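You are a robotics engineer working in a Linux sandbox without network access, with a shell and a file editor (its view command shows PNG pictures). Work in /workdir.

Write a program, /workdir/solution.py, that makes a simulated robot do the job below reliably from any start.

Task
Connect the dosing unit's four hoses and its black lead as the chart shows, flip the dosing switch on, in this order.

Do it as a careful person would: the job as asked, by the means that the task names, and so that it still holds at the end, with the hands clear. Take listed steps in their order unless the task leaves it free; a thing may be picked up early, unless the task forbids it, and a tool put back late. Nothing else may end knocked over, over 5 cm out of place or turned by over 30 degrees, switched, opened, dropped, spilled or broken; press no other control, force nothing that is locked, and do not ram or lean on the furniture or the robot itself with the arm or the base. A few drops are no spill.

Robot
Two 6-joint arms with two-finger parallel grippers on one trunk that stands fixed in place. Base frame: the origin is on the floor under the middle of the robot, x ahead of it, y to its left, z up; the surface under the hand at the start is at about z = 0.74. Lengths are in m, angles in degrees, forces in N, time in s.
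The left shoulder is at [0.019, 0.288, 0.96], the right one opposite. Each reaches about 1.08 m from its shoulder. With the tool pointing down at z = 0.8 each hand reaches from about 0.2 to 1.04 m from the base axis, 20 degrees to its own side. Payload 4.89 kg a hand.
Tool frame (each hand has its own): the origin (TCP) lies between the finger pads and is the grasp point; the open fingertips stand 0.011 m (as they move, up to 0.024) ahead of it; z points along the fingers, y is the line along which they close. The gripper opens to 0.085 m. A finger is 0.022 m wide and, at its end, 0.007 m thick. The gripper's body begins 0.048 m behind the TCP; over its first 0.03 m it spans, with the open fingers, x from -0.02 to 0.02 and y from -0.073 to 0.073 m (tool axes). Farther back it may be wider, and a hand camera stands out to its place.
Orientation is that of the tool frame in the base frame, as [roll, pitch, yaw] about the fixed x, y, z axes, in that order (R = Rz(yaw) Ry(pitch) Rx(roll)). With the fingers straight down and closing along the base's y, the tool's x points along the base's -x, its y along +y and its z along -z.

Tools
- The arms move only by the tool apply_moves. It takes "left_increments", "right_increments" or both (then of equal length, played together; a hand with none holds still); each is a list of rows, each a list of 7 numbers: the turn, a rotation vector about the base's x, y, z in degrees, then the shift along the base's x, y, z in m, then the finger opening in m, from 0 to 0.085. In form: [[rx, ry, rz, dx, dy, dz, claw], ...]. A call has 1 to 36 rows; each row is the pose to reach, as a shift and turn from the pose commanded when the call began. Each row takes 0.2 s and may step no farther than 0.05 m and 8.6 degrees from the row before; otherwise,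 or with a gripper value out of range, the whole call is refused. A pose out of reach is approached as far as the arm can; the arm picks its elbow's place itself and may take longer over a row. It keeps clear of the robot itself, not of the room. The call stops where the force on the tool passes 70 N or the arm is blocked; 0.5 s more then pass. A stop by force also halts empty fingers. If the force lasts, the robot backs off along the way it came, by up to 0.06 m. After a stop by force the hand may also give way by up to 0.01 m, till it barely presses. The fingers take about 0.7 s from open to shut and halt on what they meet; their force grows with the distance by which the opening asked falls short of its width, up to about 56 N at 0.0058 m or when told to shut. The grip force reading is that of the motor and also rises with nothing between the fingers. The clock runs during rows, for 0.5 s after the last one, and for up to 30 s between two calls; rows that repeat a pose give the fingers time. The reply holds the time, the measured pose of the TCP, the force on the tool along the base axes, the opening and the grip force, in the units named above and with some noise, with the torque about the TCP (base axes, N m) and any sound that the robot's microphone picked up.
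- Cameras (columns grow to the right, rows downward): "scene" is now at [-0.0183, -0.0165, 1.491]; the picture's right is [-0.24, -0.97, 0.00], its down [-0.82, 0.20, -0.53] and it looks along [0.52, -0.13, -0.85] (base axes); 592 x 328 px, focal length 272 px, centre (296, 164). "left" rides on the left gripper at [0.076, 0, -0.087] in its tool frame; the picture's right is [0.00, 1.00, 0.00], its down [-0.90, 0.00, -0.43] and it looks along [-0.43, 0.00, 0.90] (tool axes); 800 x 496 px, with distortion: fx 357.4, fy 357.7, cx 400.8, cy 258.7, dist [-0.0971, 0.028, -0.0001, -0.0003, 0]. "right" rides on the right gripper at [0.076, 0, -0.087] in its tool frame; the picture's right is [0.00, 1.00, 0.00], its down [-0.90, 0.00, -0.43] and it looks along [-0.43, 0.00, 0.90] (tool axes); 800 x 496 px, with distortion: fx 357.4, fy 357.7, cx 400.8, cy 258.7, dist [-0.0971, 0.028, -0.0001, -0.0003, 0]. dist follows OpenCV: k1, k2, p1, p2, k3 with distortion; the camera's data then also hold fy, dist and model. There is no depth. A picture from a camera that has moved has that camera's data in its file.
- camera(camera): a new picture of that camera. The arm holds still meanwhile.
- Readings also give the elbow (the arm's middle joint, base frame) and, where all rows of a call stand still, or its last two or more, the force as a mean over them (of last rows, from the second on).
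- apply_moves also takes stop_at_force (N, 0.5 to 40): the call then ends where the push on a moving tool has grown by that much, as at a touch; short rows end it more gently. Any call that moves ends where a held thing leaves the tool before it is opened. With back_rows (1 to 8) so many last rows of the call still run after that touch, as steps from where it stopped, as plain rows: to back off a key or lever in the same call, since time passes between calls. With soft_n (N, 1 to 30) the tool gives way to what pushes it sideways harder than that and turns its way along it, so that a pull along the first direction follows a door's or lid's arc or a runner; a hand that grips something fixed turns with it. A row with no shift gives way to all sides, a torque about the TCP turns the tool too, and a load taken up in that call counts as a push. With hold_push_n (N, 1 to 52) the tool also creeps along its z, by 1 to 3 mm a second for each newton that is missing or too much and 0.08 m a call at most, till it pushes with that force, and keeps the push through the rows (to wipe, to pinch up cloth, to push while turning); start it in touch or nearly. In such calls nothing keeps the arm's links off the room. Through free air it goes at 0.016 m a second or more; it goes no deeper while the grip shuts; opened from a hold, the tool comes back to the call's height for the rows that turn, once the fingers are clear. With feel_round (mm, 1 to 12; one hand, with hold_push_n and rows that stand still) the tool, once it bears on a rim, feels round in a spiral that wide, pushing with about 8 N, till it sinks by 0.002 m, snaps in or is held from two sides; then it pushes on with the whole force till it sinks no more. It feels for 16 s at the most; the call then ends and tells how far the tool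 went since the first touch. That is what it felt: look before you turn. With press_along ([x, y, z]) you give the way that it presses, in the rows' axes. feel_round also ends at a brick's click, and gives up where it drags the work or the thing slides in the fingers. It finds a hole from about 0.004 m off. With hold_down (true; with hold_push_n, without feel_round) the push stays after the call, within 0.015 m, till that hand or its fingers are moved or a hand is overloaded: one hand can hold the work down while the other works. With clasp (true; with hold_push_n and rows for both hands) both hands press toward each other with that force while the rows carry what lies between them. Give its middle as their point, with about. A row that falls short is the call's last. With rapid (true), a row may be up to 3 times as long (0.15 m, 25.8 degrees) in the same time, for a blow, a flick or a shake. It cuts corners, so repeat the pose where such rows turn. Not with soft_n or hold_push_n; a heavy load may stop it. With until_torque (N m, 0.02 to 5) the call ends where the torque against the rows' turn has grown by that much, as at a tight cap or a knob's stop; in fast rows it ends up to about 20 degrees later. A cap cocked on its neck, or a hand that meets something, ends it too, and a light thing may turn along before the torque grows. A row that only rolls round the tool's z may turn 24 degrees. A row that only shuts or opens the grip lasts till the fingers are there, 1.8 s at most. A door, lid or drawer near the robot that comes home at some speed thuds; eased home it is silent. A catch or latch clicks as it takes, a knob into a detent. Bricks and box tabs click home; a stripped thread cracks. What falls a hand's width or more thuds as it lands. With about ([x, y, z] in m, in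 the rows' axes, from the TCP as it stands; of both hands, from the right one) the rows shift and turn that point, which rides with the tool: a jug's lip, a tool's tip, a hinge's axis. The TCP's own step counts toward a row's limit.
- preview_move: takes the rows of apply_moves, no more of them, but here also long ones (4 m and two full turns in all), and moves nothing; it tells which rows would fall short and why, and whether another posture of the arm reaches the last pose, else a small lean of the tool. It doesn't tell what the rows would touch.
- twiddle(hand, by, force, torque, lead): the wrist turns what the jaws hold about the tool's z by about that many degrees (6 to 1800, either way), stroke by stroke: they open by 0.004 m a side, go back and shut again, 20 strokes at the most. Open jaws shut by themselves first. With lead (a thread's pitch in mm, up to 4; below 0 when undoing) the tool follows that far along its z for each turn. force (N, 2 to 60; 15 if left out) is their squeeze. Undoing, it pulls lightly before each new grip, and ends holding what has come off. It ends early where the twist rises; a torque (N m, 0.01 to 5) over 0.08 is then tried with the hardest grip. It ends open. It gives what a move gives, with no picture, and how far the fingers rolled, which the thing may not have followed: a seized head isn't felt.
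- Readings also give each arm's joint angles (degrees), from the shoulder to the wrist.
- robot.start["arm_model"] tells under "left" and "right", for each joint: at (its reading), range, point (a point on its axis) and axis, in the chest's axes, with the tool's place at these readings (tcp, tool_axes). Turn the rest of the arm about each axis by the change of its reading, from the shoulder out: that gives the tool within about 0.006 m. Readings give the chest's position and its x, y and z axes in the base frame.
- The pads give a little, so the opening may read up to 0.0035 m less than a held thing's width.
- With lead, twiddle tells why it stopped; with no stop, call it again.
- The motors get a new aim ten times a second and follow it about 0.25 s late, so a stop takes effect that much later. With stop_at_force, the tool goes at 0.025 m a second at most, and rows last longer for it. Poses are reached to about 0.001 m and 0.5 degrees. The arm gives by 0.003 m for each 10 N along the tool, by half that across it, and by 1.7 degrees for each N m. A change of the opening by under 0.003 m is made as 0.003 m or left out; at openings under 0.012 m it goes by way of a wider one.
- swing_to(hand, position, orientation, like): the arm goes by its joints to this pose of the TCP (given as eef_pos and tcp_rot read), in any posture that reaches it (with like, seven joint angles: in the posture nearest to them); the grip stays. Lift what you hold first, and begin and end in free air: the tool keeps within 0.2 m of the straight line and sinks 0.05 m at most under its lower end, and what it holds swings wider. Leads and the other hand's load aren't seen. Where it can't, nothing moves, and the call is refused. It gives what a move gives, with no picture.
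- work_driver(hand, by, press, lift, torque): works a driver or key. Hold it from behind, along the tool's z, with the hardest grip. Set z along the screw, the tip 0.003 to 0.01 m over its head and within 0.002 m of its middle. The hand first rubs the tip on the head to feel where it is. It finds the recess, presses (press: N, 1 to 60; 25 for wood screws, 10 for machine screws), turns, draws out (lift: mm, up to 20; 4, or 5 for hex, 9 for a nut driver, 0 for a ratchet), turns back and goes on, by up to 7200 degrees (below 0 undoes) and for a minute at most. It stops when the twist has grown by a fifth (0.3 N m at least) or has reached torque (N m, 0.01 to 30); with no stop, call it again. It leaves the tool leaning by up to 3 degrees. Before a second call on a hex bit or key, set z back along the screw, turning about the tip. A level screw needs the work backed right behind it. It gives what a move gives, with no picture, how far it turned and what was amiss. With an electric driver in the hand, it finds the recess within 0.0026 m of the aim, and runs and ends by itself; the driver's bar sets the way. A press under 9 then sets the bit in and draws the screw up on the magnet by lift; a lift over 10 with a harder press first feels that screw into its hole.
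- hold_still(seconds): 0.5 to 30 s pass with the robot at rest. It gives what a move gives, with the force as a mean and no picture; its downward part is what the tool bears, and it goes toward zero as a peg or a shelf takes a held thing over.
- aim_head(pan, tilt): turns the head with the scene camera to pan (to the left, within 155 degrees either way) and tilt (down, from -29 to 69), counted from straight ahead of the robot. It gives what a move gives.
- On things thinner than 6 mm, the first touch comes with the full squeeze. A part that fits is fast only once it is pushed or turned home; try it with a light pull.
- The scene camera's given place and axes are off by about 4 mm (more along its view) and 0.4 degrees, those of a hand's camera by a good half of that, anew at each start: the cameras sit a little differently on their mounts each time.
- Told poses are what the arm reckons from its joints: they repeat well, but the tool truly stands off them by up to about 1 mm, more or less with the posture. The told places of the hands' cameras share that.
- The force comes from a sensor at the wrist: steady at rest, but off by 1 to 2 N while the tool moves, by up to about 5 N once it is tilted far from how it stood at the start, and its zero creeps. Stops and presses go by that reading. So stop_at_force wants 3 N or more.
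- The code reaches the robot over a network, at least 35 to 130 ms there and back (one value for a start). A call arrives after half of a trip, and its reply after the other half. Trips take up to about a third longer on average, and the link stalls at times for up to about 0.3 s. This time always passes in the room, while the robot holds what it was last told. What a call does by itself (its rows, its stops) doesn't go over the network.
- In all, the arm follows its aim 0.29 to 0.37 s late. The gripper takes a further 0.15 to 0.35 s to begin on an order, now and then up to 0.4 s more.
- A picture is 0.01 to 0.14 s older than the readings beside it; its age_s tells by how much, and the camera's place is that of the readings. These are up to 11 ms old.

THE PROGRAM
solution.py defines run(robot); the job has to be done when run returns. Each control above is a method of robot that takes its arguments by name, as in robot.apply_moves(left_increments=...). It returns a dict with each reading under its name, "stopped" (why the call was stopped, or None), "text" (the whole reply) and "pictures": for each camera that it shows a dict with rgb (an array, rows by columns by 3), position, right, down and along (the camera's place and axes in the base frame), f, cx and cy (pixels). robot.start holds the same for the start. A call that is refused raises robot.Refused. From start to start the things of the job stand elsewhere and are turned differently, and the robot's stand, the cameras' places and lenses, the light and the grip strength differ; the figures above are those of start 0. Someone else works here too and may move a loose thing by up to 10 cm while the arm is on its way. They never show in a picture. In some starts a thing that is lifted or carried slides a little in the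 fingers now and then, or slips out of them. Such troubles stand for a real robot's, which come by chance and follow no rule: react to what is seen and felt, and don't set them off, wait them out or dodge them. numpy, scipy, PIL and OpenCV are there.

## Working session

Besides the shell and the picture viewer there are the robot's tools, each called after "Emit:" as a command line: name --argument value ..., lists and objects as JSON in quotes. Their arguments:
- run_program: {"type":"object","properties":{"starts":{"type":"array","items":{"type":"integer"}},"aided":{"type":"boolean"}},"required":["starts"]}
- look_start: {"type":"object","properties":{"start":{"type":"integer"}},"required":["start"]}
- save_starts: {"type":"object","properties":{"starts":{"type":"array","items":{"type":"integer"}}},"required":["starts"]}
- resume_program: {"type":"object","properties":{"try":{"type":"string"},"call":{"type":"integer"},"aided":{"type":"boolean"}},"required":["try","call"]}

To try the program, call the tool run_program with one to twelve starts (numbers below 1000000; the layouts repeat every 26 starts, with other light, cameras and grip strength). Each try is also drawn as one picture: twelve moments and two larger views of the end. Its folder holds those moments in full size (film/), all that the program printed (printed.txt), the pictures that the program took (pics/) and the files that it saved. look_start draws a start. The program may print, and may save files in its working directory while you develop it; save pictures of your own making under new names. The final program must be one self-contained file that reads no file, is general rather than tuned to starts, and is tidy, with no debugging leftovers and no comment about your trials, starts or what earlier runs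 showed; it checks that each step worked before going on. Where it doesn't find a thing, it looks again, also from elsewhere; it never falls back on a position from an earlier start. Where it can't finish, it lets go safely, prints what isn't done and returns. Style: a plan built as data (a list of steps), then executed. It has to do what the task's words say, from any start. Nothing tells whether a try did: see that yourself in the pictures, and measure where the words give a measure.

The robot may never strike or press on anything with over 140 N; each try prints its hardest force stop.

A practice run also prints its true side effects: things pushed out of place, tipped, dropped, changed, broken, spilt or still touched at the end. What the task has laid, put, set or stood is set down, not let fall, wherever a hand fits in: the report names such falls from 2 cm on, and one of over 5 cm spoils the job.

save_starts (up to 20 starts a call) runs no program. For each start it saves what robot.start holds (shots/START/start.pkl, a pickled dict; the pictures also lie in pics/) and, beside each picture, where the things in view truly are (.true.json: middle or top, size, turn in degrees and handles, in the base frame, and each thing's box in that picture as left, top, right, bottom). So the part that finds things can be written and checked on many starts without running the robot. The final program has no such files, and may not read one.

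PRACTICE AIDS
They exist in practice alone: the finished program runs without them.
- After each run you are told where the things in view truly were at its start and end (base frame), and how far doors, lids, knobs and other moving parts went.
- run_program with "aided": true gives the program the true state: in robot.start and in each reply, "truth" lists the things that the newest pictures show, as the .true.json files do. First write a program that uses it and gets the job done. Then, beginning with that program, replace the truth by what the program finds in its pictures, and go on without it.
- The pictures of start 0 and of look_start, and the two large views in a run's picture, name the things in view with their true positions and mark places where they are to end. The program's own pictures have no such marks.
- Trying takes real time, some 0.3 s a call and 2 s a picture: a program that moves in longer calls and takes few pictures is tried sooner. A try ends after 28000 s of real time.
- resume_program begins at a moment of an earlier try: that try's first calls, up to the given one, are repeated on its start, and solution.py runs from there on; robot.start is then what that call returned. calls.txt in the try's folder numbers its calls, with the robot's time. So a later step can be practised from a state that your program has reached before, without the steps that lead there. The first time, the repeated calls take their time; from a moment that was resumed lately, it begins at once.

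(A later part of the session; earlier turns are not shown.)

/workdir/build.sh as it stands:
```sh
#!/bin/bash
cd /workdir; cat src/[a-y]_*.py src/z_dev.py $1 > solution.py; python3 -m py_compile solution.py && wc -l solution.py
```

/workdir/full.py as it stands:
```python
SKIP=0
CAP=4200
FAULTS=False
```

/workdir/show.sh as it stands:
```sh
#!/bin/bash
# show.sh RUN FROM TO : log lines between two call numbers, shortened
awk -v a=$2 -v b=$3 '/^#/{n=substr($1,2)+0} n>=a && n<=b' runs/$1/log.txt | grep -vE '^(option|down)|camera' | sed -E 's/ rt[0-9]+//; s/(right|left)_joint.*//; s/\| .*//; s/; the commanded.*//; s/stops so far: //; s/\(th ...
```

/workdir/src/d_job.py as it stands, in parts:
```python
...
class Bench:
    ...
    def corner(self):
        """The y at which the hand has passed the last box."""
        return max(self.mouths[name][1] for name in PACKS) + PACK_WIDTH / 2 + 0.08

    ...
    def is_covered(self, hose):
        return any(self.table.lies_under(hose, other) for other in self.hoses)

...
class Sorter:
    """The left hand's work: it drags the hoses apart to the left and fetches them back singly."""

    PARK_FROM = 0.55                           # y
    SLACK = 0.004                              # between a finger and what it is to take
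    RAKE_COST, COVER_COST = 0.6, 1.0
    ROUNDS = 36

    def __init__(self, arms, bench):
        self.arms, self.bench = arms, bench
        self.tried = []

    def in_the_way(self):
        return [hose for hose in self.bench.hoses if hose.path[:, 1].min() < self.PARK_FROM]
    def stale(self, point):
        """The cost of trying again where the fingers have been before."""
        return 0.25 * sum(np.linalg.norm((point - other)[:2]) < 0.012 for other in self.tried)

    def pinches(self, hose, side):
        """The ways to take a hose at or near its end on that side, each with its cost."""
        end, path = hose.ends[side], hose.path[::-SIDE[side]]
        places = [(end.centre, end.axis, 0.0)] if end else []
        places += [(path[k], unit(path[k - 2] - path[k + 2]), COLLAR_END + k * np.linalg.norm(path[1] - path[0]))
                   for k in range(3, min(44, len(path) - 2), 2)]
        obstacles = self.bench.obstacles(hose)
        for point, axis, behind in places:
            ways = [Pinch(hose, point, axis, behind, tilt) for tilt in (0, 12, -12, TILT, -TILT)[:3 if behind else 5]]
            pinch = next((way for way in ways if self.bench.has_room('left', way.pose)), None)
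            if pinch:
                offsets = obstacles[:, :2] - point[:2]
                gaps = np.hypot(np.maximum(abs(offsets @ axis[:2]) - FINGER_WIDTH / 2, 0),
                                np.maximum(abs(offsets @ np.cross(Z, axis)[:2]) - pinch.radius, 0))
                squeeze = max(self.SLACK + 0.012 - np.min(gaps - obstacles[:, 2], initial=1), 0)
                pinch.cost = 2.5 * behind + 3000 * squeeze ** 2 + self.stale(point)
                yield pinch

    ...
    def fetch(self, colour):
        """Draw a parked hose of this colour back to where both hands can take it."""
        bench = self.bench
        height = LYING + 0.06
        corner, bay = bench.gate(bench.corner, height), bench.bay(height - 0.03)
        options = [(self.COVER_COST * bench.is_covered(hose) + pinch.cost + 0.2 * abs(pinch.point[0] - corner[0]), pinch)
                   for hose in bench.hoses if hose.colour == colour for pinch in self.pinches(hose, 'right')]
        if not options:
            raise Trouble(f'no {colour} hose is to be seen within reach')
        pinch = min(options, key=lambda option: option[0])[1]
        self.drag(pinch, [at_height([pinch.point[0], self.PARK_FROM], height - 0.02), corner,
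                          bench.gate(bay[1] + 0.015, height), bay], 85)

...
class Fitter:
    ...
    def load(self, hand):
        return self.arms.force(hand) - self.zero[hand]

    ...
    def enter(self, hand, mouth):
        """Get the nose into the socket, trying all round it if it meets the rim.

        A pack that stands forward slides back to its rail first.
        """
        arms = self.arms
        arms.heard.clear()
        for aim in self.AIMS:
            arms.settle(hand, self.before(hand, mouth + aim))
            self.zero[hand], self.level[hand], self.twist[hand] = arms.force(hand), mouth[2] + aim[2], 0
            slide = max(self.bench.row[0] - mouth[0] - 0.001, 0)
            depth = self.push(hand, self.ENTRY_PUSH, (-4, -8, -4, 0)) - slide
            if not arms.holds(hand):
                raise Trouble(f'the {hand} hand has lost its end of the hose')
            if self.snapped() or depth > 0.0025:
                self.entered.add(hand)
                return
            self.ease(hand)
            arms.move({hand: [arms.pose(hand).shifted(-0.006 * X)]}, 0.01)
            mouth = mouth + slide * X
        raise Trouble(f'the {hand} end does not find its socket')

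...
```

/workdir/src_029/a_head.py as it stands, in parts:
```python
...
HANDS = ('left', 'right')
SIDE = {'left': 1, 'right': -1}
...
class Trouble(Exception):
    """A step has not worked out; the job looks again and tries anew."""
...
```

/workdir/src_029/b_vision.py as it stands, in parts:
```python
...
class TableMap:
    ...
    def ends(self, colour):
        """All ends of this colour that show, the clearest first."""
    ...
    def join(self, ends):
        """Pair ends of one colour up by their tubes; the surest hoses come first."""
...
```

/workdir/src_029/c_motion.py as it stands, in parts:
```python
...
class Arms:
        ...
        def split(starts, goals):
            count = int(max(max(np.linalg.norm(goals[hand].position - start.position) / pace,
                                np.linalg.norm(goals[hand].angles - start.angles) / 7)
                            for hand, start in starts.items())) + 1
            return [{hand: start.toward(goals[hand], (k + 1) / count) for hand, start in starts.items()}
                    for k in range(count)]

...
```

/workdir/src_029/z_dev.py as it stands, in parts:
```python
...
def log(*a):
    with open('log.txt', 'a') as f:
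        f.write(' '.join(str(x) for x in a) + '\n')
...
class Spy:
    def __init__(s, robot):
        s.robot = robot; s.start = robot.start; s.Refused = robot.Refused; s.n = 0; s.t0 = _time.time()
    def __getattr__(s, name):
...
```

View /workdir/v/a.png

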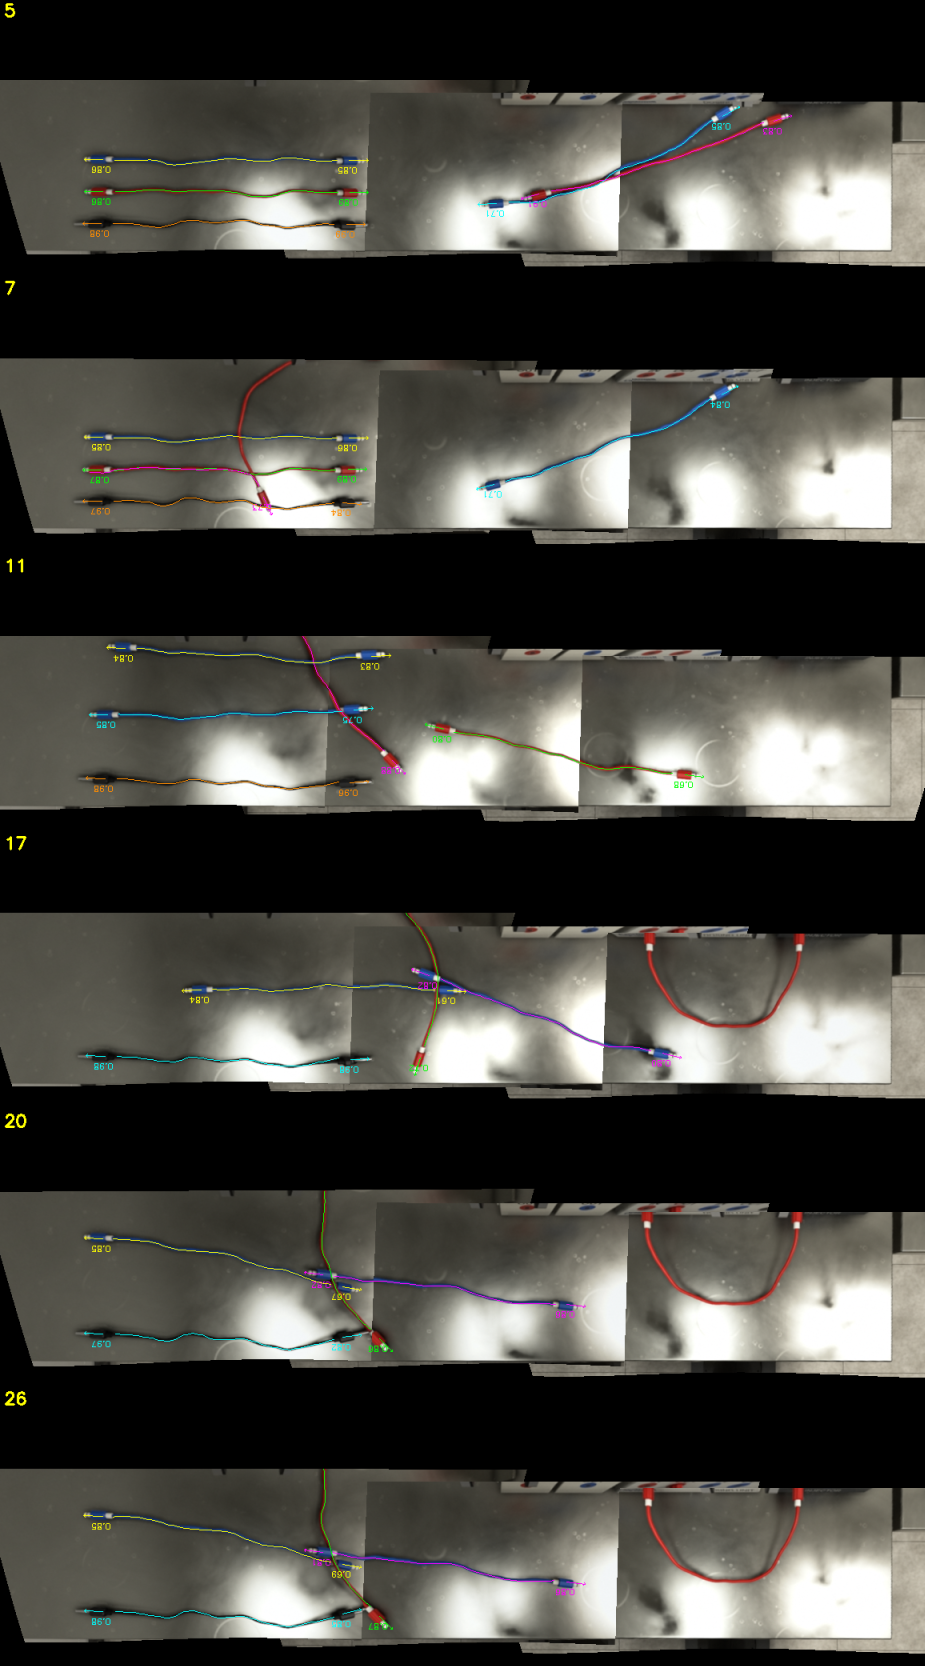

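```bash
cd /workdir && cat > t21.py <<'EOF'
import glob,re,collections
H=collections.Counter()
for run in ('026','027','028','029','034'):
  for d in sorted(glob.glob(f'runs/{run}_start*')):
    L=open(d+'/log.txt').read().split('\n')
    for i,l in enumerate(L):
        if l.startswith('pinch'):
            b=float(l.split()[3]); H[round(b/0.04)]+=1
            if b>0.11:
                nxt=next((k for k in L[i+1:] if k.startswith(('map','TROUBLE'))),'')
                col=l.split()[1]
                if nxt.startswith('map'):
                    hs=eval(nxt[nxt.index('['):]); nxt=' '.join(str([(e[0][0],e[0][1],e[1]) for e in h[1]]).replace(' ','') for h in hs if h[0]==col)
                print(d[5:],col,b,l.split()[7],l[l.index('['):][:15],'->',nxt[:110])
print(sorted(H.items()))
EOF
python3 t21.py | head -60
```

```text
026_start38 red 0.138 0.34 [0.4775 0.0455  -> [(0.394,0.68,-90),(0.391,1.144,90)] [(0.493,0.677,-90),(0.532,1.139,84)]
026_start44 blue 0.15 0.39 [0.4681 0.0029  -> [(0.521,0.652,-95),(0.565,1.113,88)] [(0.488,0.68,-91),(0.491,1.142,91)]
026_start63 blue 0.173 0.44 [0.4156 0.0051  -> TROUBLE something is in the way of the left fingers .0] | chest position: [0.0001, -0.0, 0.96] | chest axes: [
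026_start63 blue 0.162 0.47 [0.4179 0.0175  -> TROUBLE something is in the way of the left fingers .0, -50.0] | chest position: [0.0001, -0.0, 0.96] | chest 
026_start63 blue 0.186 0.47 [ 0.4142 -0.007 -> [(0.437,0.673,-91),(0.445,1.136,95)] [(0.487,-0.142,-72),(0.399,0.31,94)]
026_start63 blue 0.113 0.28 [0.4232 0.205   -> TROUBLE the left hand did not get where it was sent 0.0, 124.3, 102.0, 90.0, -35.7] | right_elbow: [-0.0661, -
027_start39 black 0.149 0.37 [ 0.3521 -0.164 -> [(0.355,0.685,-92),(0.489,0.984,-11)]
027_start56 blue 0.174 0.45 [0.3718 0.0931  -> [(0.504,0.688,-76),(0.454,1.141,86)] [(0.569,0.64,-92),(0.55,1.098,96)]
027_start61 red 0.126 0.92 [0.4313 0.1789  -> TROUBLE something is in the way of the left fingers 0.0] | chest position: [0.0001, -0.0001, 0.9599] | chest a
027_start61 red 0.162 0.94 [0.4417 0.1432  -> TROUBLE something is in the way of the left fingers 0.0] | chest position: [0.0001, -0.0001, 0.9599] | chest a
027_start61 red 0.137 0.97 [0.4346 0.1663  -> TROUBLE something is in the way of the left fingers 0.0] | chest position: [0.0001, -0.0001, 0.9599] | chest a
027_start63 blue 0.173 0.43 [0.4148 0.0052  -> TROUBLE something is in the way of the left fingers .0, -50.0] | chest position: [0.0001, -0.0, 0.96] | chest 
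027_start63 blue 0.162 0.47 [0.4179 0.0174  -> TROUBLE something is in the way of the left fingers .0, -50.0] | chest position: [0.0001, -0.0, 0.96] | chest 
027_start63 blue 0.197 0.51 [ 0.4119 -0.018 -> [(0.431,0.672,-92),(0.469,1.135,85)] [(0.489,-0.145,-73),(0.377,0.302,99)]
027_start63 blue 0.161 0.40 [0.3194 0.0173  -> [(0.469,0.677,-93),(0.521,1.137,84)] [(0.424,0.67,-94),(0.568,1.071,32)]
028_start56 blue 0.198 0.49 [0.4274 0.0735  -> [(0.49,0.672,-103),(0.424,1.118,119)] [(0.446,0.67,-93),(0.439,1.135,94)]
028_start64 red 0.126 0.31 [0.4789 0.0571  -> [(0.393,0.676,-90),(0.391,1.141,90)] [(0.517,0.676,-89),(0.512,1.138,92)]
029_start56 blue 0.198 0.49 [0.4272 0.0734  -> [(0.477,0.674,-95),(0.529,1.136,85)] [(0.435,0.675,-96),(0.44,1.138,94)]
029_start70 blue 0.126 0.32 [0.4541 0.0299  -> [(0.486,0.673,-91),(0.491,1.138,90)] [(0.514,0.649,-95),(0.565,1.109,79)]
029_start71 blue 0.138 0.34 [0.4157 0.0149  -> [(0.389,0.675,-91),(0.391,1.138,91)] [(0.565,0.636,-90),(0.575,1.1,92)]
029_start72 red 0.209 0.59 [0.3753 0.0194  -> [(0.434,0.792,-45),(0.396,1.2,61)] [(0.476,1.101,101)]
029_start72 blue 0.15 0.37 [0.3084 0.3124  -> [(0.477,0.676,-85),(0.433,1.134,95)]
034_start74 blue 0.198 0.60 [ 0.3906 -0.049 -> [(0.387,0.687,-89),(0.386,1.15,91)] [(0.562,0.635,-92),(0.545,1.097,95)]
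034_start76 red 0.282 0.77 [0.458  0.0481  -> [(0.389,0.678,-89),(0.389,1.141,90)] [(0.337,0.836,-156)]
034_start82 blue 0.125 0.40 [ 0.4086 -0.013 -> TROUBLE something is in the way of the left fingers
034_start82 blue 0.137 0.36 [ 0.4051 -0.028 -> [(0.455,0.675,-87),(0.445,1.139,95)] [(0.471,-0.185,-70),(0.482,0.262,67)]
034_start82 blue 0.173 0.44 [0.3774 0.0944  -> [(0.478,0.68,-80),(0.445,1.142,92)] [(0.569,0.638,-88),(0.591,1.098,82)]
034_start85 red 0.173 0.43 [0.2781 0.2834  -> [(0.339,0.673,-88),(0.309,1.136,98)] [(0.546,0.64,-93),(0.568,1.099,90)]
[(0, 511), (1, 38), (2, 19), (3, 14), (4, 12), (5, 6), (7, 1)]
```

```bash
cd /workdir && grep -E "^(option|pinch|TROUBLE|map|down|rake)" runs/034_start82/log.txt | sed -E 's/ \| .*//; s/\), \(/)(/g; s/, /,/g' | cut -c1-170 | grep -vE "^option" | head -42; ./show.sh 034_start74 300 306 300
```

```text
map 1 [('red',[([0.255,-0.163],-102)([0.319,0.294],84)])('red',[([0.46,-0.092],-88)([0.457,0.368],82)])('blue',[([0.424,-0.353],-87)([0.412,0.109],91)])('blue',[([0.473,-
pinch red behind 0.000 tilt 0 cost 0.00 [0.3192 0.2936 0.7485]
down left [-0.0002 -0.0001  0.0004]
map 2 [('red',[([0.378,0.677],-93)([0.389,1.141],91)])('red',[([0.46,-0.092],-89)([0.457,0.368],83)])('blue',[([0.423,-0.353],-86)([0.411,0.109],91)])('blue',[([0.473,-0.
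pinch black behind 0.000 tilt 12 cost 0.00 [0.329  0.3318 0.7485]
down left [-0.0001  0.0002  0.0002]
map 3 [('red',[([0.378,0.678],-92)([0.389,1.142],91)])('red',[([0.46,-0.092],-88)([0.457,0.368],82)])('blue',[([0.424,-0.353],-87)([0.412,0.109],91)])('blue',[([0.473,-0.
pinch blue behind 0.000 tilt 0 cost 0.50 [0.4117 0.109  0.7485]
down left [0.0004 0.0003 0.0052]
TROUBLE something is in the way of the left fingers
map 4 [('red',[([0.378,0.678],-92)([0.389,1.142],91)])('red',[([0.46,-0.092],-90)([0.457,0.368],83)])('blue',[([0.424,-0.353],-87)([0.411,0.109],91)])('blue',[([0.472,-0.
pinch blue behind 0.042 tilt 0 cost 0.48 [0.4135 0.0701 0.743 ]
down left [ 0.0007 -0.0007  0.0056]
TROUBLE something is in the way of the left fingers
map 5 [('red',[([0.378,0.678],-92)([0.389,1.141],91)])('red',[([0.46,-0.093],-89)([0.457,0.368],83)])('blue',[([0.424,-0.353],-87)([0.411,0.109],92)])('blue',[([0.472,-0.
pinch blue behind 0.054 tilt 0 cost 0.35 [0.4129 0.0552 0.743 ]
down left [ 0.0005 -0.0004  0.0052]
TROUBLE something is in the way of the left fingers
map 6 [('red',[([0.378,0.678],-92)([0.389,1.141],91)])('red',[([0.46,-0.092],-88)([0.457,0.369],83)])('blue',[([0.471,-0.184],-68)([0.486,0.26],66)])('blue',[([0.424,-0.3
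pinch blue behind 0.077 tilt 0 cost 0.36 [0.4136 0.0317 0.743 ]
down left [ 0.0003 -0.0006  0.0037]
TROUBLE something is in the way of the left fingers
map 7 [('red',[([0.378,0.677],-93)([0.389,1.141],91)])('red',[([0.46,-0.093],-89)([0.457,0.368],83)])('blue',[([0.424,-0.353],-86)([0.411,0.108],92)])('blue',[([0.471,-0.
pinch blue behind 0.125 tilt 0 cost 0.40 [ 0.4086 -0.0135  0.743 ]
down left [0.0004 0.     0.0036]
TROUBLE something is in the way of the left fingers
map 8 [('red',[([0.378,0.678],-92)([0.389,1.142],91)])('red',[([0.46,-0.092],-88)([0.457,0.368],83)])('blue',[([0.472,-0.184],-69)([0.485,0.26],66)])('blue',[([0.424,-0.3
pinch blue behind 0.102 tilt 0 cost 0.36 [0.4128 0.0076 0.743 ]
down left [ 0.001  -0.0001  0.0035]
TROUBLE something is in the way of the left fingers
map 9 [('red',[([0.378,0.678],-92)([0.389,1.142],91)])('red',[([0.46,-0.092],-88)([0.458,0.369],83)])('blue',[([0.471,-0.184],-69)([0.485,0.26],66)])('blue',[([0.424,-0.3
pinch blue behind 0.000 tilt 0 cost 0.44 [0.4116 0.109  0.7485]
down left [ 0.0007 -0.0005  0.0047]
TROUBLE something is in the way of the left fingers
map 10 [('red',[([0.377,0.677],-93)([0.389,1.141],91)])('red',[([0.46,-0.092],-89)([0.457,0.368],83)])('blue',[([0.424,-0.353],-87)([0.411,0.108],91)])('blue',[([0.471,-0
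pinch blue behind 0.137 tilt 0 cost 0.36 [ 0.4051 -0.0283  0.743 ]
down left [-0.0002  0.0005 -0.0003]
map 11 [('red',[([0.378,0.679],-92)([0.389,1.142],91)])('red',[([0.46,-0.092],-88)([0.456,0.368],83)])('blue',[([0.455,0.675],-87)([0.445,1.139],95)])('blue',[([0.471,-0.
rake blue [0.4922 0.2231 0.74  ] 0.834
raked down [0.     0.     0.0001]
map 12 [('red',[([0.378,0.678],-92)([0.389,1.142],91)])('red',[([0.46,-0.079],-69)([0.382,0.366],79)])('blue',[([0.455,0.675],-86)([0.445,1.138],95)])('blue',[([0.467,-0.
pinch blue behind 0.173 tilt 0 cost 0.44 [0.3774 0.0944 0.743 ]
#300 t580.5 l [0.4673,0.1934,0.8001] [172.6,21.2,177.1] F[-21.7,0.2,0.7] w0.0155
#301 t581.5 l [0.4673,0.1942,0.8003] [174.2,21.4,177.7] F[-22.2,1.5,1.8] w0.0152
#302 t582.4 l [0.4674,0.1953,0.801] [178.7,21.9,179.7] F[-19.3,-0.5,1.9] w0.0152
push left blue -5.9:-0 -2.9:-0 -0.2:0 1.3:6 2.5:10 3.9:15 4.3:17(-4) 4.6:21(-8) 4.7:21(-4) 4.9:18 [] z -2.7
#303 t583.3 l [0.4679,0.1955,0.8014] [179.6,20.9,179.9] F[-26.5,0.1,2.9] w0.0149
#304 t584.5 l [0.4775,0.1974,0.8032] [-174.4,22.0,-178.0] F[-0.7,0.0,-0.5] w0.0 stopped in row 1 (left hand): the held thing left the tool
push left blue 4.9:18 5.0:25 [] z -0.4
#305 t589.4 l [0.4379,0.1971,0.8043] [-174.4,22.1,-178.0] F[-0.6,-0.1,0.1] w0.0 r [0.4358,-0.0122,0.8018] [172.8,18.9,177.8] F[0.2,1.3,-0.9] w0.0168 heard: pop
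#306 t590.9 l [0.4379,0.197,0.8043] [-174.4,22.1,-178.0] F[-0.9,-0.5,-0.3] w0.03
```

```bash
cd /workdir && cat > t22.py <<'EOF'
import glob,re,collections
R=[]
for run in ('026','027','028','029','034'):
  for d in sorted(glob.glob(f'runs/{run}_start*')):
    L=open(d+'/log.txt').read().split('\n')
    P=[(i,l) for i,l in enumerate(L) if l.startswith('push')]
    for n,(i,l) in enumerate(P):
        T=[(float(a),float(b)) for a,b in re.findall(r'(-?\d+\.\d):(-?\d+)',l)]
        if len(T)<4 or T[0][1]>1.5 or 'snap' in l or L[i-len(T)].startswith('regrip') or any(k.startswith('regrip') for k in L[i-len(T)-1:i]): continue
        touch=next((a for a,b in T if b>2.5),None)
        if touch is None: continue
        depth=T[-1][0]-touch
        ws=[float(m) for k in L[i-len(T)+1:i] if k.startswith('#') for m in re.findall(r' w(0\.\d+)',k)[:1]]
        hand,col=l.split()[1:3]
        nxt=P[n+1][1] if n+1<len(P) else ''
        cont=nxt.split()[1:3]==[hand,col] and float(re.findall(r':(-?\d+)',nxt)[0])>5
        out='again' if not cont else ('SNAP' if 'snap' in nxt else 'nosnap')
        R.append((col=='black',depth,out,round(1000*(ws[-1]-ws[0]),1),d[5:],hand,' '.join(l.split()[3:]).split('[')[0][-120:]))
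for black in (False,True):
    print('black' if black else 'coupling', collections.Counter((int(r[1]),r[2]) for r in R if r[0]==black and r[2]=='SNAP').most_common())
    for r in sorted(R):
        if r[0]==black and (r[2]!='SNAP' and r[1]>1.5 or r[2]=='SNAP' and (r[1]<4.5 or r[3]<-0.35)): print('%.1f'%r[1],*r[2:])
EOF
python3 t22.py | cut -c1-190
```

```text
coupling [((6, 'SNAP'), 160), ((7, 'SNAP'), 104), ((8, 'SNAP'), 30), ((5, 'SNAP'), 26), ((9, 'SNAP'), 7), ((19, 'SNAP'), 2), ((40, 'SNAP'), 2), ((10, 'SNAP'), 2), ((4, 'SNAP'), 1), ((11, 'SN
1.7 again 0.0 026_start39 left -5.6:-0 -3.2:0 0.1:1 0.1:9 1.4:14 1.5:21(-4) 1.7:19(-8) 1.8:20(-4) 1.8:16 
3.4 nosnap 0.0 027_start56 right -6.2:-0 -3.4:0 -0.2:0 2.8:0 3.9:7 5.2:11 5.7:18 6.1:20(-4) 6.3:17(-8) 6.5:19(-4) 7.3:17 
3.5 nosnap 0.0 026_start39 left -5.7:-0 -2.6:0 -0.2:0 3.1:0 3.5:6 3.6:15 4.8:16(-4) 6.5:17(-8) 6.9:21(-4) 7.0:19 
3.6 nosnap -1.6 034_start74 left -5.9:-0 -2.9:-0 -0.2:0 1.3:6 2.5:10 3.9:15 4.3:17(-4) 4.6:21(-8) 4.7:21(-4) 4.9:18 
4.3 again 0.0 026_start57 right -6.0:-0 -3.0:1 -1.0:3 0.0:8 0.8:13 1.0:18(-4) 2.5:17(-8) 2.8:21(-4) 3.3:17 
4.5 nosnap 0.0 027_start55 right -6.4:-0 -3.1:0 -0.4:1 2.3:2 2.9:7 4.0:12 4.9:20(-4) 6.0:15(-8) 7.2:17(-4) 7.4:19 
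5.7 again -0.5 026_start63 right -6.1:-0 -2.7:-0 -0.1:0 0.8:6 2.0:11 5.5:11(-4) 5.8:16(-8) 6.2:19(-4) 6.5:18 
5.7 again 0.0 026_start44 right -6.8:-0 -3.5:-0 -0.7:1 0.3:7 1.3:11 4.3:10(-4) 5.3:17(-4) 5.6:19(-8) 5.7:20(-4) 5.9:16 6.0:22 
5.7 SNAP -0.5 027_start55 right -6.1:-0 -2.9:0 0.0:-0 2.5:2 3.6:8 6.4:7 7.8:13 8.6:19(-4) 8.8:17(-8) 8.9:20(-4) 9.3:19 
5.8 SNAP -0.4 027_start39 right -4.8:-0 -2.1:-0 0.9:2 1.6:8 2.7:12 6.1:11(-4) 6.5:17(-4) 7.0:19(-8) 7.2:20(-4) 7.4:19 
5.8 nosnap 0.0 034_start74 right -6.6:-0 -3.8:-0 -0.8:0 0.1:5 0.6:13 3.9:11(-4) 5.3:16(-4) 5.5:18(-8) 5.8:19(-4) 5.9:19 
5.9 again 0.0 026_start40 right -5.0:-0 -2.1:1 1.0:1 2.3:7 3.7:13 6.2:9(-4) 7.6:14(-4) 8.0:22(-8) 8.2:19(-4) 8.2:18 
6.0 again -0.4 026_start39 right -5.5:-0 -2.4:-0 0.4:-0 1.6:8 3.0:11 6.0:10(-4) 6.8:19(-4) 7.1:18(-8) 7.3:20(-4) 7.6:16 
6.0 again 0.0 026_start44 right -7.0:-0 -4.0:0 -1.1:0 -0.1:9 1.1:13 4.6:9(-4) 5.0:16(-4) 5.3:19(-8) 5.4:21(-4) 5.9:18 
6.0 again 0.0 026_start52 right -7.2:-0 -3.8:0 -0.8:0 1.3:1 1.9:10 3.6:12 7.0:12(-4) 7.5:19(-8) 7.8:17(-4) 7.9:22 
6.0 again 0.0 026_start53 right -6.7:-0 -3.7:0 -1.1:2 -0.6:8 0.6:12 4.2:10(-4) 4.8:18(-4) 5.0:18(-8) 5.3:19(-4) 5.4:19 
6.0 again 0.0 026_start60 right -2.8:-0 0.0:0 3.4:-0 5.5:2 6.0:8 9.8:8 10.7:13 11.1:18(-4) 12.0:20(-8) 12.2:17(-4) 12.0:19 
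6.1 again 0.0 026_start49 right -6.0:-0 -3.3:0 -0.1:0 2.6:2 4.0:7 7.2:7 8.1:13 8.7:17(-4) 9.7:19(-8) 9.8:18(-4) 10.1:20 
6.2 again 0.0 026_start38 right -6.4:-0 -3.0:0 -1.3:2 -0.6:8 2.1:10 4.3:13 5.1:18(-4) 5.2:20(-8) 5.3:17(-4) 5.6:21 
6.2 again 0.0 026_start53 right -6.0:-0 -3.0:0 -0.4:1 1.2:5 3.4:7 5.2:11 6.0:16 7.2:17(-4) 7.1:20(-8) 7.2:20(-4) 7.4:19 
6.2 nosnap 0.0 027_start54 right -7.7:-0 -5.1:0 -2.0:-0 0.1:3 0.5:10 2.1:14 5.5:12(-4) 5.8:18(-8) 5.9:18(-4) 6.3:19 
6.3 SNAP -0.4 034_start79 right -6.2:-0 -3.3:0 0.1:0 0.8:5 2.1:10 5.6:9 6.1:16 6.6:19(-4) 6.8:20(-8) 7.0:19(-4) 7.1:19 
6.3 again 0.0 026_start44 right -6.6:-0 -3.2:-0 -0.6:-0 0.2:6 1.7:10 4.8:10 5.5:16 6.1:19(-4) 6.6:20(-8) 6.4:19(-4) 6.5:19 
6.3 again 0.0 026_start49 right -6.0:-0 -2.7:-0 0.2:0 2.1:1 3.2:8 6.3:7 8.0:13 8.5:17(-4) 9.2:20(-8) 9.4:17(-4) 9.5:19 
6.3 again -0.5 026_start40 right -5.2:-0 -1.9:-0 1.0:0 2.6:3 3.9:9 7.2:9 7.6:16 8.0:19(-4) 8.4:20(-8) 8.6:17(-4) 8.9:19 
6.4 again 0.0 026_start60 right -3.5:-0 -0.5:-0 2.5:0 4.3:3 5.2:8 6.6:14 9.6:11(-4) 10.1:18(-8) 10.3:20(-4) 10.7:20 
6.4 nosnap 0.0 029_start56 right -5.3:-0 -2.6:0 0.6:0 2.7:3 3.5:9 5.3:13 8.0:12(-4) 8.9:19(-8) 8.6:16(-4) 9.1:22 
6.4 SNAP -0.7 029_start73 right -7.0:-0 -3.4:-0 -0.5:-0 2.1:-0 4.0:5 5.0:8 8.2:8 8.6:13 9.6:21(-4) 10.2:17(-8) 10.3:20(-4) 10.4:18 
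6.4 SNAP -0.5 027_start63 right -6.3:-0 -4.2:-0 -0.4:0 0.6:5 1.5:10 2.7:14 6.1:14(-4) 6.8:18(-8) 6.8:19(-4) 7.0:18 
6.4 again 0.0 026_start40 right -4.8:-0 -1.7:-0 1.1:1 2.1:6 3.9:10 6.7:11 7.4:15(-4) 8.2:19(-8) 8.2:19(-4) 8.5:20 
6.4 again 0.0 026_start43 right -7.8:-0 -4.8:0 -1.8:1 1.3:0 2.4:6 3.7:11 6.5:10 8.1:17 8.2:18(-4) 8.6:21(-8) 8.8:17(-4) 8.8:22 
6.4 again 0.0 026_start60 right -4.7:-0 -1.6:-0 2.1:-1 4.0:-0 5.1:8 7.2:9 10.0:12 10.7:17(-4) 11.2:19(-8) 11.4:21(-4) 11.5:17 
6.5 SNAP -0.5 028_start55 right -6.3:-0 -2.8:0 -0.1:-0 2.0:4 2.6:11 6.0:8(-4) 7.5:15(-4) 7.9:17(-8) 8.3:20(-4) 8.5:19 
6.5 again 0.0 026_start44 right -7.2:-0 -3.6:0 -1.5:0 0.3:5 1.3:9 4.5:8 5.4:15 6.0:20(-4) 6.4:18(-8) 6.5:19(-4) 6.8:20 
6.5 again 0.0 026_start49 right -6.3:-0 -2.9:0 0.0:-0 1.9:3 2.4:10 3.9:14 6.9:10(-4) 7.6:17(-4) 8.1:19(-8) 8.2:22(-4) 8.4:19 
6.5 SNAP -0.4 029_start71 right -6.3:-0 -4.4:-0 -0.9:0 2.0:0 3.3:5 4.3:10 8.0:10 8.5:15 9.1:20(-4) 9.4:18(-8) 9.4:19(-4) 9.8:21 
6.6 again -0.5 026_start40 right -4.9:-0 -2.2:-0 1.1:1 2.1:7 3.8:11 6.7:8 7.4:16 8.0:17(-4) 8.5:18(-8) 8.2:22(-4) 8.7:20 
6.6 again 0.0 026_start49 right -6.3:-0 -3.2:-0 0.1:0 2.2:3 2.8:9 4.5:14 7.7:11(-4) 8.2:18(-4) 8.4:20(-8) 8.7:17(-4) 8.8:20 
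6.8 again 0.0 026_start60 right -4.0:-0 -1.0:-0 2.2:-0 4.4:3 5.0:7 6.8:15 9.8:8(-4) 10.2:16(-4) 10.7:18(-8) 10.8:21(-4) 11.2:18 
6.8 SNAP -0.6 034_start84 right -6.4:-0 -3.4:0 -0.6:1 0.4:7 1.9:11 5.6:12 6.3:18(-4) 6.7:16(-8) 6.8:20(-4) 7.2:19 
6.8 again 0.0 026_start59 right -4.4:-0 -1.2:-0 1.7:0 2.8:5 4.3:10 7.2:9 8.3:15 8.8:19(-4) 9.0:20(-8) 9.2:20(-4) 9.5:15 9.6:22 
6.8 again 0.0 026_start38 right -6.6:-0 -4.6:0 -1.2:1 0.1:5 3.3:7 4.5:10 5.2:15 5.8:19(-4) 6.4:20(-8) 6.6:18(-4) 6.9:20 
6.8 again 0.0 026_start52 right -6.5:-0 -4.6:0 -1.2:0 1.5:3 2.5:8 3.7:12 7.1:10(-4) 7.5:19(-4) 7.6:17(-8) 7.8:20(-4) 8.3:19 
6.9 SNAP -0.5 027_start63 right -6.5:-0 -3.3:0 -0.1:0 1.1:5 2.0:9 5.6:7 6.6:14 7.3:20(-4) 7.5:17(-8) 7.7:20(-4) 8.0:20 
6.9 SNAP -0.5 028_start54 right -7.4:-0 -4.7:-0 -1.4:-0 0.9:1 2.4:6 5.5:7 6.1:12 7.3:16(-4) 7.9:19(-8) 8.3:20(-4) 9.3:17 
6.9 SNAP -0.4 029_start71 right -7.0:-0 -4.0:-0 -0.5:-1 2.3:0 3.5:5 5.2:10 8.2:8 9.2:15 9.7:18(-4) 10.1:20(-8) 10.1:17(-4) 10.4:22 
6.9 again -0.5 026_start63 right -6.8:-0 -3.8:-0 -0.9:0 1.1:3 2.2:9 5.6:8 6.6:14 7.1:18(-4) 7.5:18(-8) 7.8:20(-4) 8.0:17 
6.9 again 0.0 026_start38 right -6.5:-0 -3.5:0 -0.6:2 -0.0:10 3.3:8 4.8:12 5.7:17(-4) 6.6:19(-8) 6.7:20(-4) 6.9:19 
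6.9 again 0.0 026_start43 right -7.1:-0 -3.8:0 -0.6:0 2.0:1 2.4:7 4.0:10 7.0:11 7.8:16 8.2:18(-4) 8.7:20(-8) 8.7:19(-4) 9.3:20 
6.9 again 0.0 026_start43 right -8.5:-0 -4.6:0 -2.2:0 1.1:0 2.4:6 3.3:8 6.5:8 7.6:15 8.3:17(-4) 8.8:21(-8) 8.9:19(-4) 9.3:19 
7.0 SNAP -0.4 029_start69 right -6.4:-0 -3.7:0 -1.0:4 -0.1:7 2.4:9 4.6:13 5.2:17(-4) 5.6:21(-8) 5.8:18(-4) 6.0:20 
7.0 again 0.0 026_start57 right -7.3:-0 -4.2:0 -1.0:0 0.1:6 1.7:9 4.8:8 5.3:14 6.2:18(-4) 6.8:20(-8) 6.9:19(-4) 7.1:20 
7.1 SNAP -0.4 029_start71 left -4.7:-0 -2.0:-0 1.2:0 3.7:2 5.0:6 8.4:7 9.2:12 10.2:19(-4) 11.0:17(-8) 10.7:17(-4) 12.1:18 
7.1 again 0.0 026_start52 right -7.0:-0 -3.4:-0 -1.3:0 1.8:2 3.1:6 5.6:6 7.4:13 8.1:16(-4) 9.0:19(-8) 9.7:17(-4) 10.2:20 
7.1 again 0.0 026_start59 right -5.3:-0 -2.2:-0 0.9:0 2.5:6 3.7:9 7.2:7 8.4:16 8.8:17(-4) 9.3:20(-8) 9.6:17(-4) 9.6:20 
7.1 nosnap 0.0 028_start64 left -6.5:-0 -2.9:-0 -0.0:-0 0.7:7 2.3:11 4.1:13 6.8:11(-4) 7.5:19(-8) 7.6:21(-4) 7.8:19 
7.1 nosnap 0.0 028_start66 left -5.7:-0 -2.5:0 -0.1:1 0.5:7 3.0:9 5.0:11 7.0:16(-4) 7.5:19(-8) 7.6:17(-4) 7.6:19 
7.2 again 0.0 026_start38 right -6.1:-0 -2.9:-0 -0.6:2 1.3:7 4.2:7 5.2:13 6.1:16(-4) 6.9:20(-8) 7.1:19(-4) 8.5:17 
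7.3 again 0.0 026_start43 right -6.5:-0 -3.2:-0 -0.1:0 1.9:3 2.5:9 6.6:8 7.3:12 8.2:18(-4) 8.8:18(-8) 9.0:20(-4) 9.2:20 
7.3 again 0.0 026_start39 right -4.1:-0 -1.8:0 0.2:3 1.7:8 4.2:8 5.8:12 6.7:19(-4) 7.3:16(-8) 7.4:22(-4) 7.5:20 
7.4 again 0.0 026_start53 right -6.9:-0 -3.9:-0 -1.1:-0 -0.2:5 2.8:6 4.5:9 5.6:16 6.1:19(-4) 6.6:19(-8) 6.7:18(-4) 7.2:19 
7.6 SNAP -0.5 027_start63 right -7.5:-0 -4.1:-0 -1.3:0 0.6:4 2.2:8 5.0:6 6.3:13 7.0:16(-4) 7.9:20(-8) 8.1:21(-4) 8.2:17 
7.6 again 0.0 026_start52 right -7.2:-0 -3.8:0 -0.8:-0 1.0:4 2.3:7 5.2:8 6.2:12 7.6:18(-4) 8.5:20(-8) 8.5:18(-4) 8.6:19 
7.7 SNAP -0.4 027_start39 right -6.1:-0 -2.7:0 0.4:-0 1.5:5 3.3:7 6.3:8 7.2:14 8.1:18(-4) 8.8:19(-8) 8.8:19(-4) 9.2:20 
7.8 SNAP -0.5 029_start68 right -6.8:-0 -3.8:-0 -1.5:-0 1.3:1 2.6:5 5.7:6 7.6:10 8.7:15 9.5:18(-4) 9.9:18(-8) 9.9:20(-4) 10.4:19 
7.9 SNAP -0.5 027_start63 right -7.2:-0 -4.0:0 -1.1:0 0.7:4 1.6:9 5.8:8 6.7:13 7.7:18(-4) 8.1:19(-8) 8.4:20(-4) 8.6:17 
7.9 SNAP -0.4 027_start39 right -6.1:-0 -3.0:-0 0.0:0 1.4:3 3.7:8 6.8:7 7.7:14 8.6:17(-4) 8.8:18(-8) 9.1:19(-4) 9.3:20 
8.1 SNAP -0.6 034_start83 right -5.3:-0 -2.8:-1 0.5:-1 2.9:0 4.0:6 7.2:6 8.9:10 9.6:15 10.3:19(-4) 10.8:19(-8) 11.1:18(-4) 12.1:17 
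8.2 nosnap 0.0 028_start69 right -5.8:-0 -2.9:1 -2.8:8 -0.3:9 1.5:13 4.4:12(-4) 5.3:20(-8) 5.2:17(-4) 5.4:20 
8.5 again 0.0 026_start53 right -6.8:-0 -3.6:0 -0.5:-0 0.8:6 3.4:6 5.4:8 6.5:16 7.1:17(-4) 7.9:17(-8) 8.3:20(-4) 9.3:16 
9.1 again -0.4 026_start39 right -6.0:-0 -3.0:1 -0.3:3 0.7:7 4.4:6 5.7:12 6.8:17(-4) 7.4:17(-8) 7.7:20(-4) 8.8:16 
9.9 again -0.5 026_start63 right -5.8:-0 -3.3:0 -1.1:3 0.8:6 3.0:9 6.0:9 6.9:14 7.8:19(-4) 8.4:18(-8) 8.5:21(-4) 8.8:18 
40.4 SNAP -0.4 034_start75 left  -21.4:10 -17.3:7 -14.3:6 -11.0:5 -7.7:7 -4.7:7 -2.2:5 0.7:7 3.7:6 7.1:6 7.1:15 7.9:17(-4) 8.7:19(-8) 8.8:18(-4) 9.1:21 
black [((9, 'SNAP'), 17), ((8, 'SNAP'), 11), ((18, 'SNAP'), 4), ((15, 'SNAP'), 2), ((17, 'SNAP'), 2), ((20, 'SNAP'), 2), ((14, 'SNAP'), 2), ((16, 'SNAP'), 1), ((21, 'SNAP'), 1), ((12, 'SNAP'
2.0 again 0.0 029_start57 left -5.8:-0 -4.6:4 -4.5:10 -4.5:19 -4.3:20(-4) -3.8:18(-8) -2.8:19(-4) -2.6:18 
9.4 SNAP -0.4 027_start56 right -4.9:-0 -2.3:-0 1.1:-0 3.5:-1 6.4:0 9.2:2 11.0:5 13.1:7 16.2:7 17.4:12 18.8:15(-4) 19.2:20(-8) 19.3:20(-4) 20.4:18 
9.4 again 0.0 026_start44 right -6.9:-0 -4.1:-0 -1.2:0 2.1:0 4.7:0 6.2:4 7.9:8 11.0:9 13.3:10 14.7:13 15.2:21(-4) 15.4:17(-8) 15.6:20(-4) 15.6:19 
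9.6 SNAP -0.5 029_start68 right :-0 -3.6:-0 -0.7:0 1.7:-0 5.2:0 7.6:-0 9.3:3 10.5:10 14.4:9 16.2:10 17.5:14 17.9:21(-4) 18.4:18(-8) 18.6:20(-4) 18.9:18 
10.1 again 0.0 026_start49 right -6.1:-0 -2.7:0 0.2:-0 3.4:-0 6.4:0 8.7:3 10.4:6 13.6:6 15.9:6 17.1:12 18.2:19(-4) 18.4:18(-8) 18.6:21(-4) 18.8:18 
11.2 again 0.0 026_start52 right -6.8:-0 -3.4:-0 -1.3:2 2.3:1 5.3:0 6.8:3 8.6:6 12.7:5 14.4:8 15.3:14 15.9:17(-4) 16.4:20(-8) 16.7:16(-4) 18.0:17 
11.8 again 0.0 026_start43 right 6.6:-0 -3.6:-0 -0.9:0 1.9:1 5.1:0 7.8:2 9.5:6 12.8:5 15.2:5 16.5:11 17.6:17 19.0:16(-4) 20.3:18(-8) 20.9:16(-4) 21.3:19 
18.5 SNAP -0.4 029_start56 right -6.0:-0 -3.0:-0 0.1:0 0.9:7 6.0:0 8.8:1 10.9:5 12.3:8 15.8:7 17.6:12 18.6:16(-4) 18.8:19(-8) 19.3:19(-4) 19.4:18 
20.1 SNAP -0.5 029_start68 right -6.5:-0 -3.5:1 -0.3:0 2.1:3 5.5:1 8.3:1 10.2:4 12.4:8 15.1:8 17.1:9 17.9:14 19.1:18(-4) 19.6:18(-8) 21.0:18(-4) 22.2:19 
35.1 nosnap 0.0 029_start57 left  8.6:8(-8) 10.5:9(-8) 14.1:8(-8) 17.2:7(-8) 20.2:6(-8) 23.5:7(-8) 26.3:8(-8) 30.2:7(-8) 31.8:11(-8) 32.3:19(-4) 32.8:19 
```

```bash
cd /workdir && python3 - <<'EOF'
p='src/d_job.py'; s=open(p).read()
def rep(a,b):
    global s
    assert s.count(a)==1,(a,s.count(a)); s=s.replace(a,b)
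rep("depth > 0.0025","depth > 0.004")
rep("""                pinch.cost = 2.5 * behind + 3000 * squeeze ** 2 + self.stale(point)
""","""                folding = max(behind - self.LONGEST_LEAD, 0)
                pinch.cost = 2.5 * behind + 20 * folding + 3000 * squeeze ** 2 + self.stale(point)
""")
rep("""    SLACK = 0.004                              # between a finger and what it is to take
""","""    CROSSWISE = 0.16                           # a parked hose that spans more x lies across the lanes
    SLACK = 0.004                              # between a finger and what it is to take
    LONGEST_LEAD = 0.17                        # a hose folds if more of it is pushed ahead of the fingers
""")
rep('''        """Draw a parked hose of this colour back to where both hands can take it."""
''','''        """Draw a parked hose of this colour back to where both hands can take it.

        A hose that lies across the lanes comes first, whatever its colour, since it would snag the others.
        """
''')
rep("""        options = [(self.COVER_COST * bench.is_covered(hose) + pinch.cost + 0.2 * abs(pinch.point[0] - corner[0]), pinch)
                   for hose in bench.hoses if hose.colour == colour for pinch in self.pinches(hose, 'right')]
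        if not options:
            raise Trouble(f'no {colour} hose is to be seen within reach')
        pinch = min(options, key=lambda option: option[0])[1]
""","""        pinches = ([pinch for hose in bench.hoses if np.ptp(hose.path[:, 0]) > self.CROSSWISE
                    for side, end in hose.ends.items() if end for pinch in self.pinches(hose, side)]
                   or [pinch for hose in bench.hoses if hose.colour == colour for pinch in self.pinches(hose, 'right')])
        if not pinches:
            raise Trouble(f'no {colour} hose is to be seen within reach')
        pinch = min(pinches, key=lambda way: (way.cost + self.COVER_COST * bench.is_covered(way.hose)
                                              + 0.2 * abs(way.point[0] - corner[0])))
""")
open(p,'w').write(s)
p='src/z_dev.py'; s=open(p).read()
s=s.replace("s.robot = robot; s.start = robot.start;","s.robot = robot; s.start = {'arm_model': {h: {'point': [[0.06, SIDE[h]*0.42, 0.9]]} for h in HANDS}, **robot.start};")
open(p,'w').write(s)
EOF
./build.sh full.py; sed -n 120,138p runs/034_start76/log.txt | cut -c1-150; python3 - <<'EOF'
import pickle
s=pickle.load(open('/workdir/shots/24/start.pkl','rb')); print(s['arm_model']['left']['point'][0])
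EOF
```

```text
1490 solution.py
#78 t205.1 rt275 l [0.4585, 0.0485, 0.8249] [180.0, 0.0, -71.1] F[-0.2, -0.1, -0.4] w0.03
#79 camera left
pinch red behind 0.282 tilt 0 cost 0.77 [0.458  0.0481 0.743 ]
tube [0.458  0.0481 0.743 ] 0.9656376939732623
#80 t206.6 rt277 l [0.4578, 0.0479, 0.7866] [179.9, 0.1, -67.9] F[0.3, -0.4, -0.2] w0.0148
#81 t208.5 rt279 l [0.4578, 0.0479, 0.7648] [179.9, 0.1, -67.9] F[0.3, 0.3, 0.4] w0.0148
down left [-0.0002 -0.0002  0.0003]
#82 t209.9 rt283 l [0.4577, 0.0478, 0.7648] [-179.6, -0.1, -67.9] F[-0.4, -0.4, 0.2] w0.0053
#83 t217.6 rt305 l [0.5699, 0.8181, 0.7767] [179.9, 0.1, -89.9] F[0.1, -0.2, 0.1] w0.0053
#84 t219.2 rt308 l [0.5702, 0.8182, 0.7653] [179.9, 0.1, -89.9] F[0.0, -0.4, 0.0] w0.0053
#85 t220.5 rt312 l [0.5702, 0.8182, 0.7653] [179.9, 0.1, -89.9] F[0.3, -0.4, -0.1] w0.03
#86 t225.2 rt320 l [0.5098, 0.8357, 1.0503] [179.8, -12.3, 179.8] F[0.0, -0.3, -0.7] w0.03 r [0.3998, -0.5001, 1.03] [-179.9, -0.1, 180.0] F[0.7, -0.1
#87 camera left
#88 t229.1 rt323 l [0.4934, 0.3718, 1.0298] [-179.9, -11.7, -179.8] F[0.4, 0.5, -0.5] w0.03 r [0.3999, -0.5, 1.03] [-179.9, 0.0, 180.0] F[0.3, 0.2, 0.
#89 camera left
#90 t233.0 rt326 l [0.4804, -0.0775, 1.0301] [-179.9, -12.1, -179.9] F[0.6, 0.0, -0.2] w0.03 r [0.4, -0.4998, 1.03] [-179.9, -0.1, 180.0] F[0.5, 0.1, 
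#91 camera left
map 7 [('red', [([0.389, 0.678], -89), ([0.389, 1.141], 90)]), ('red', [([0.337, 0.836], -156)]), ('blue', [([0.448, 0.675], -90), ([0.45, 1.138], 90)
#92 t239.5 rt337 l [0.5492, -0.0165, 1.0499] [-179.9, -12.0, 179.6] F[0.1, 0.0, -0.6] w0.03 r [0.4002, -0.4996, 1.0301] [-179.9, -0.1, 180.0] F[0.7, 0
[0.06, 0.42, 0.0]
```

Emit:
resume_program --try "034_start76" --call 86

```text
start 76: the program ran to its end; ended at 2423 s after 958 calls; force stops 0; side effects: none; picture: runs/035_start76/film.png
truly, at the start (base frame, m): red hose middle [0.495, 0.088, 0.747]; red coupling middle [0.494, 0.321, 0.749], turned 179.0 degrees; red coupling middle [0.525, -0.143, 0.748], turned 9.0 degrees; blue hose middle [0.488, 0.17, 0.744]; blue coupling middle [0.416, 0.392, 0.748], turned 25.0 degrees; blue coupling middle [0.543, -0.057, 0.748], turned 13.0 degrees; red hose middle [0.362, 0.115, 0.744]; red coupling middle [0.333, 0.347, 0.748], turned 8.0 degrees; red coupling middle [0.393, -0.116, 0.748], turned -173.0 degrees; blue hose middle [0.482, -0.049, 0.744]; blue coupling middle [0.463, 0.183, 0.748], turned 6.0 degrees; blue coupling middle [0.506, -0.282, 0.748], turned -173.0 degrees; black lead middle [0.325, 0.011, 0.744]; black plug middle [0.324, 0.253, 0.748], turned -180.0 degrees; black plug middle [0.325, -0.23, 0.748], turned 0.0 degrees; dosing switch middle [0.616, -0.064, 0.857], turned to 0.0 degrees (shut 0.0, open 90.0)
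truly, at the end (base frame, m): red hose middle [0.429, 0.24, 0.771]; red coupling middle [0.544, 0.345, 0.784], turned 94.0 degrees; red coupling middle [0.543, 0.145, 0.785], turned 90.0 degrees; blue hose middle [0.429, 0.144, 0.767]; blue coupling middle [0.544, 0.245, 0.785], turned -97.0 degrees; blue coupling middle [0.543, 0.04, 0.785], turned -85.0 degrees; red hose middle [0.436, -0.031, 0.763]; red coupling middle [0.543, 0.097, 0.785], turned -84.0 degrees; red coupling middle [0.543, -0.155, 0.785], turned -94.0 degrees; blue hose middle [0.429, -0.113, 0.767]; blue coupling middle [0.543, -0.008, 0.784], turned 132.0 degrees; blue coupling middle [0.543, -0.21, 0.785], turned -51.0 degrees; black lead middle [0.429, -0.167, 0.765]; black plug middle [0.551, -0.064, 0.785], turned -88.0 degrees; black plug middle [0.551, -0.265, 0.785], turned 93.0 degrees; dosing switch middle [0.615, -0.063, 0.857], turned to 90.0 degrees (shut 0.0, open 90.0)
truly, parts that move: dosing switch turns from 0 (shut) to 90 (open) degrees: 0 at the start, 0 to 90 on the way, 90 at the end
The hoses and the lead are connected and the dosing switch is on.
```

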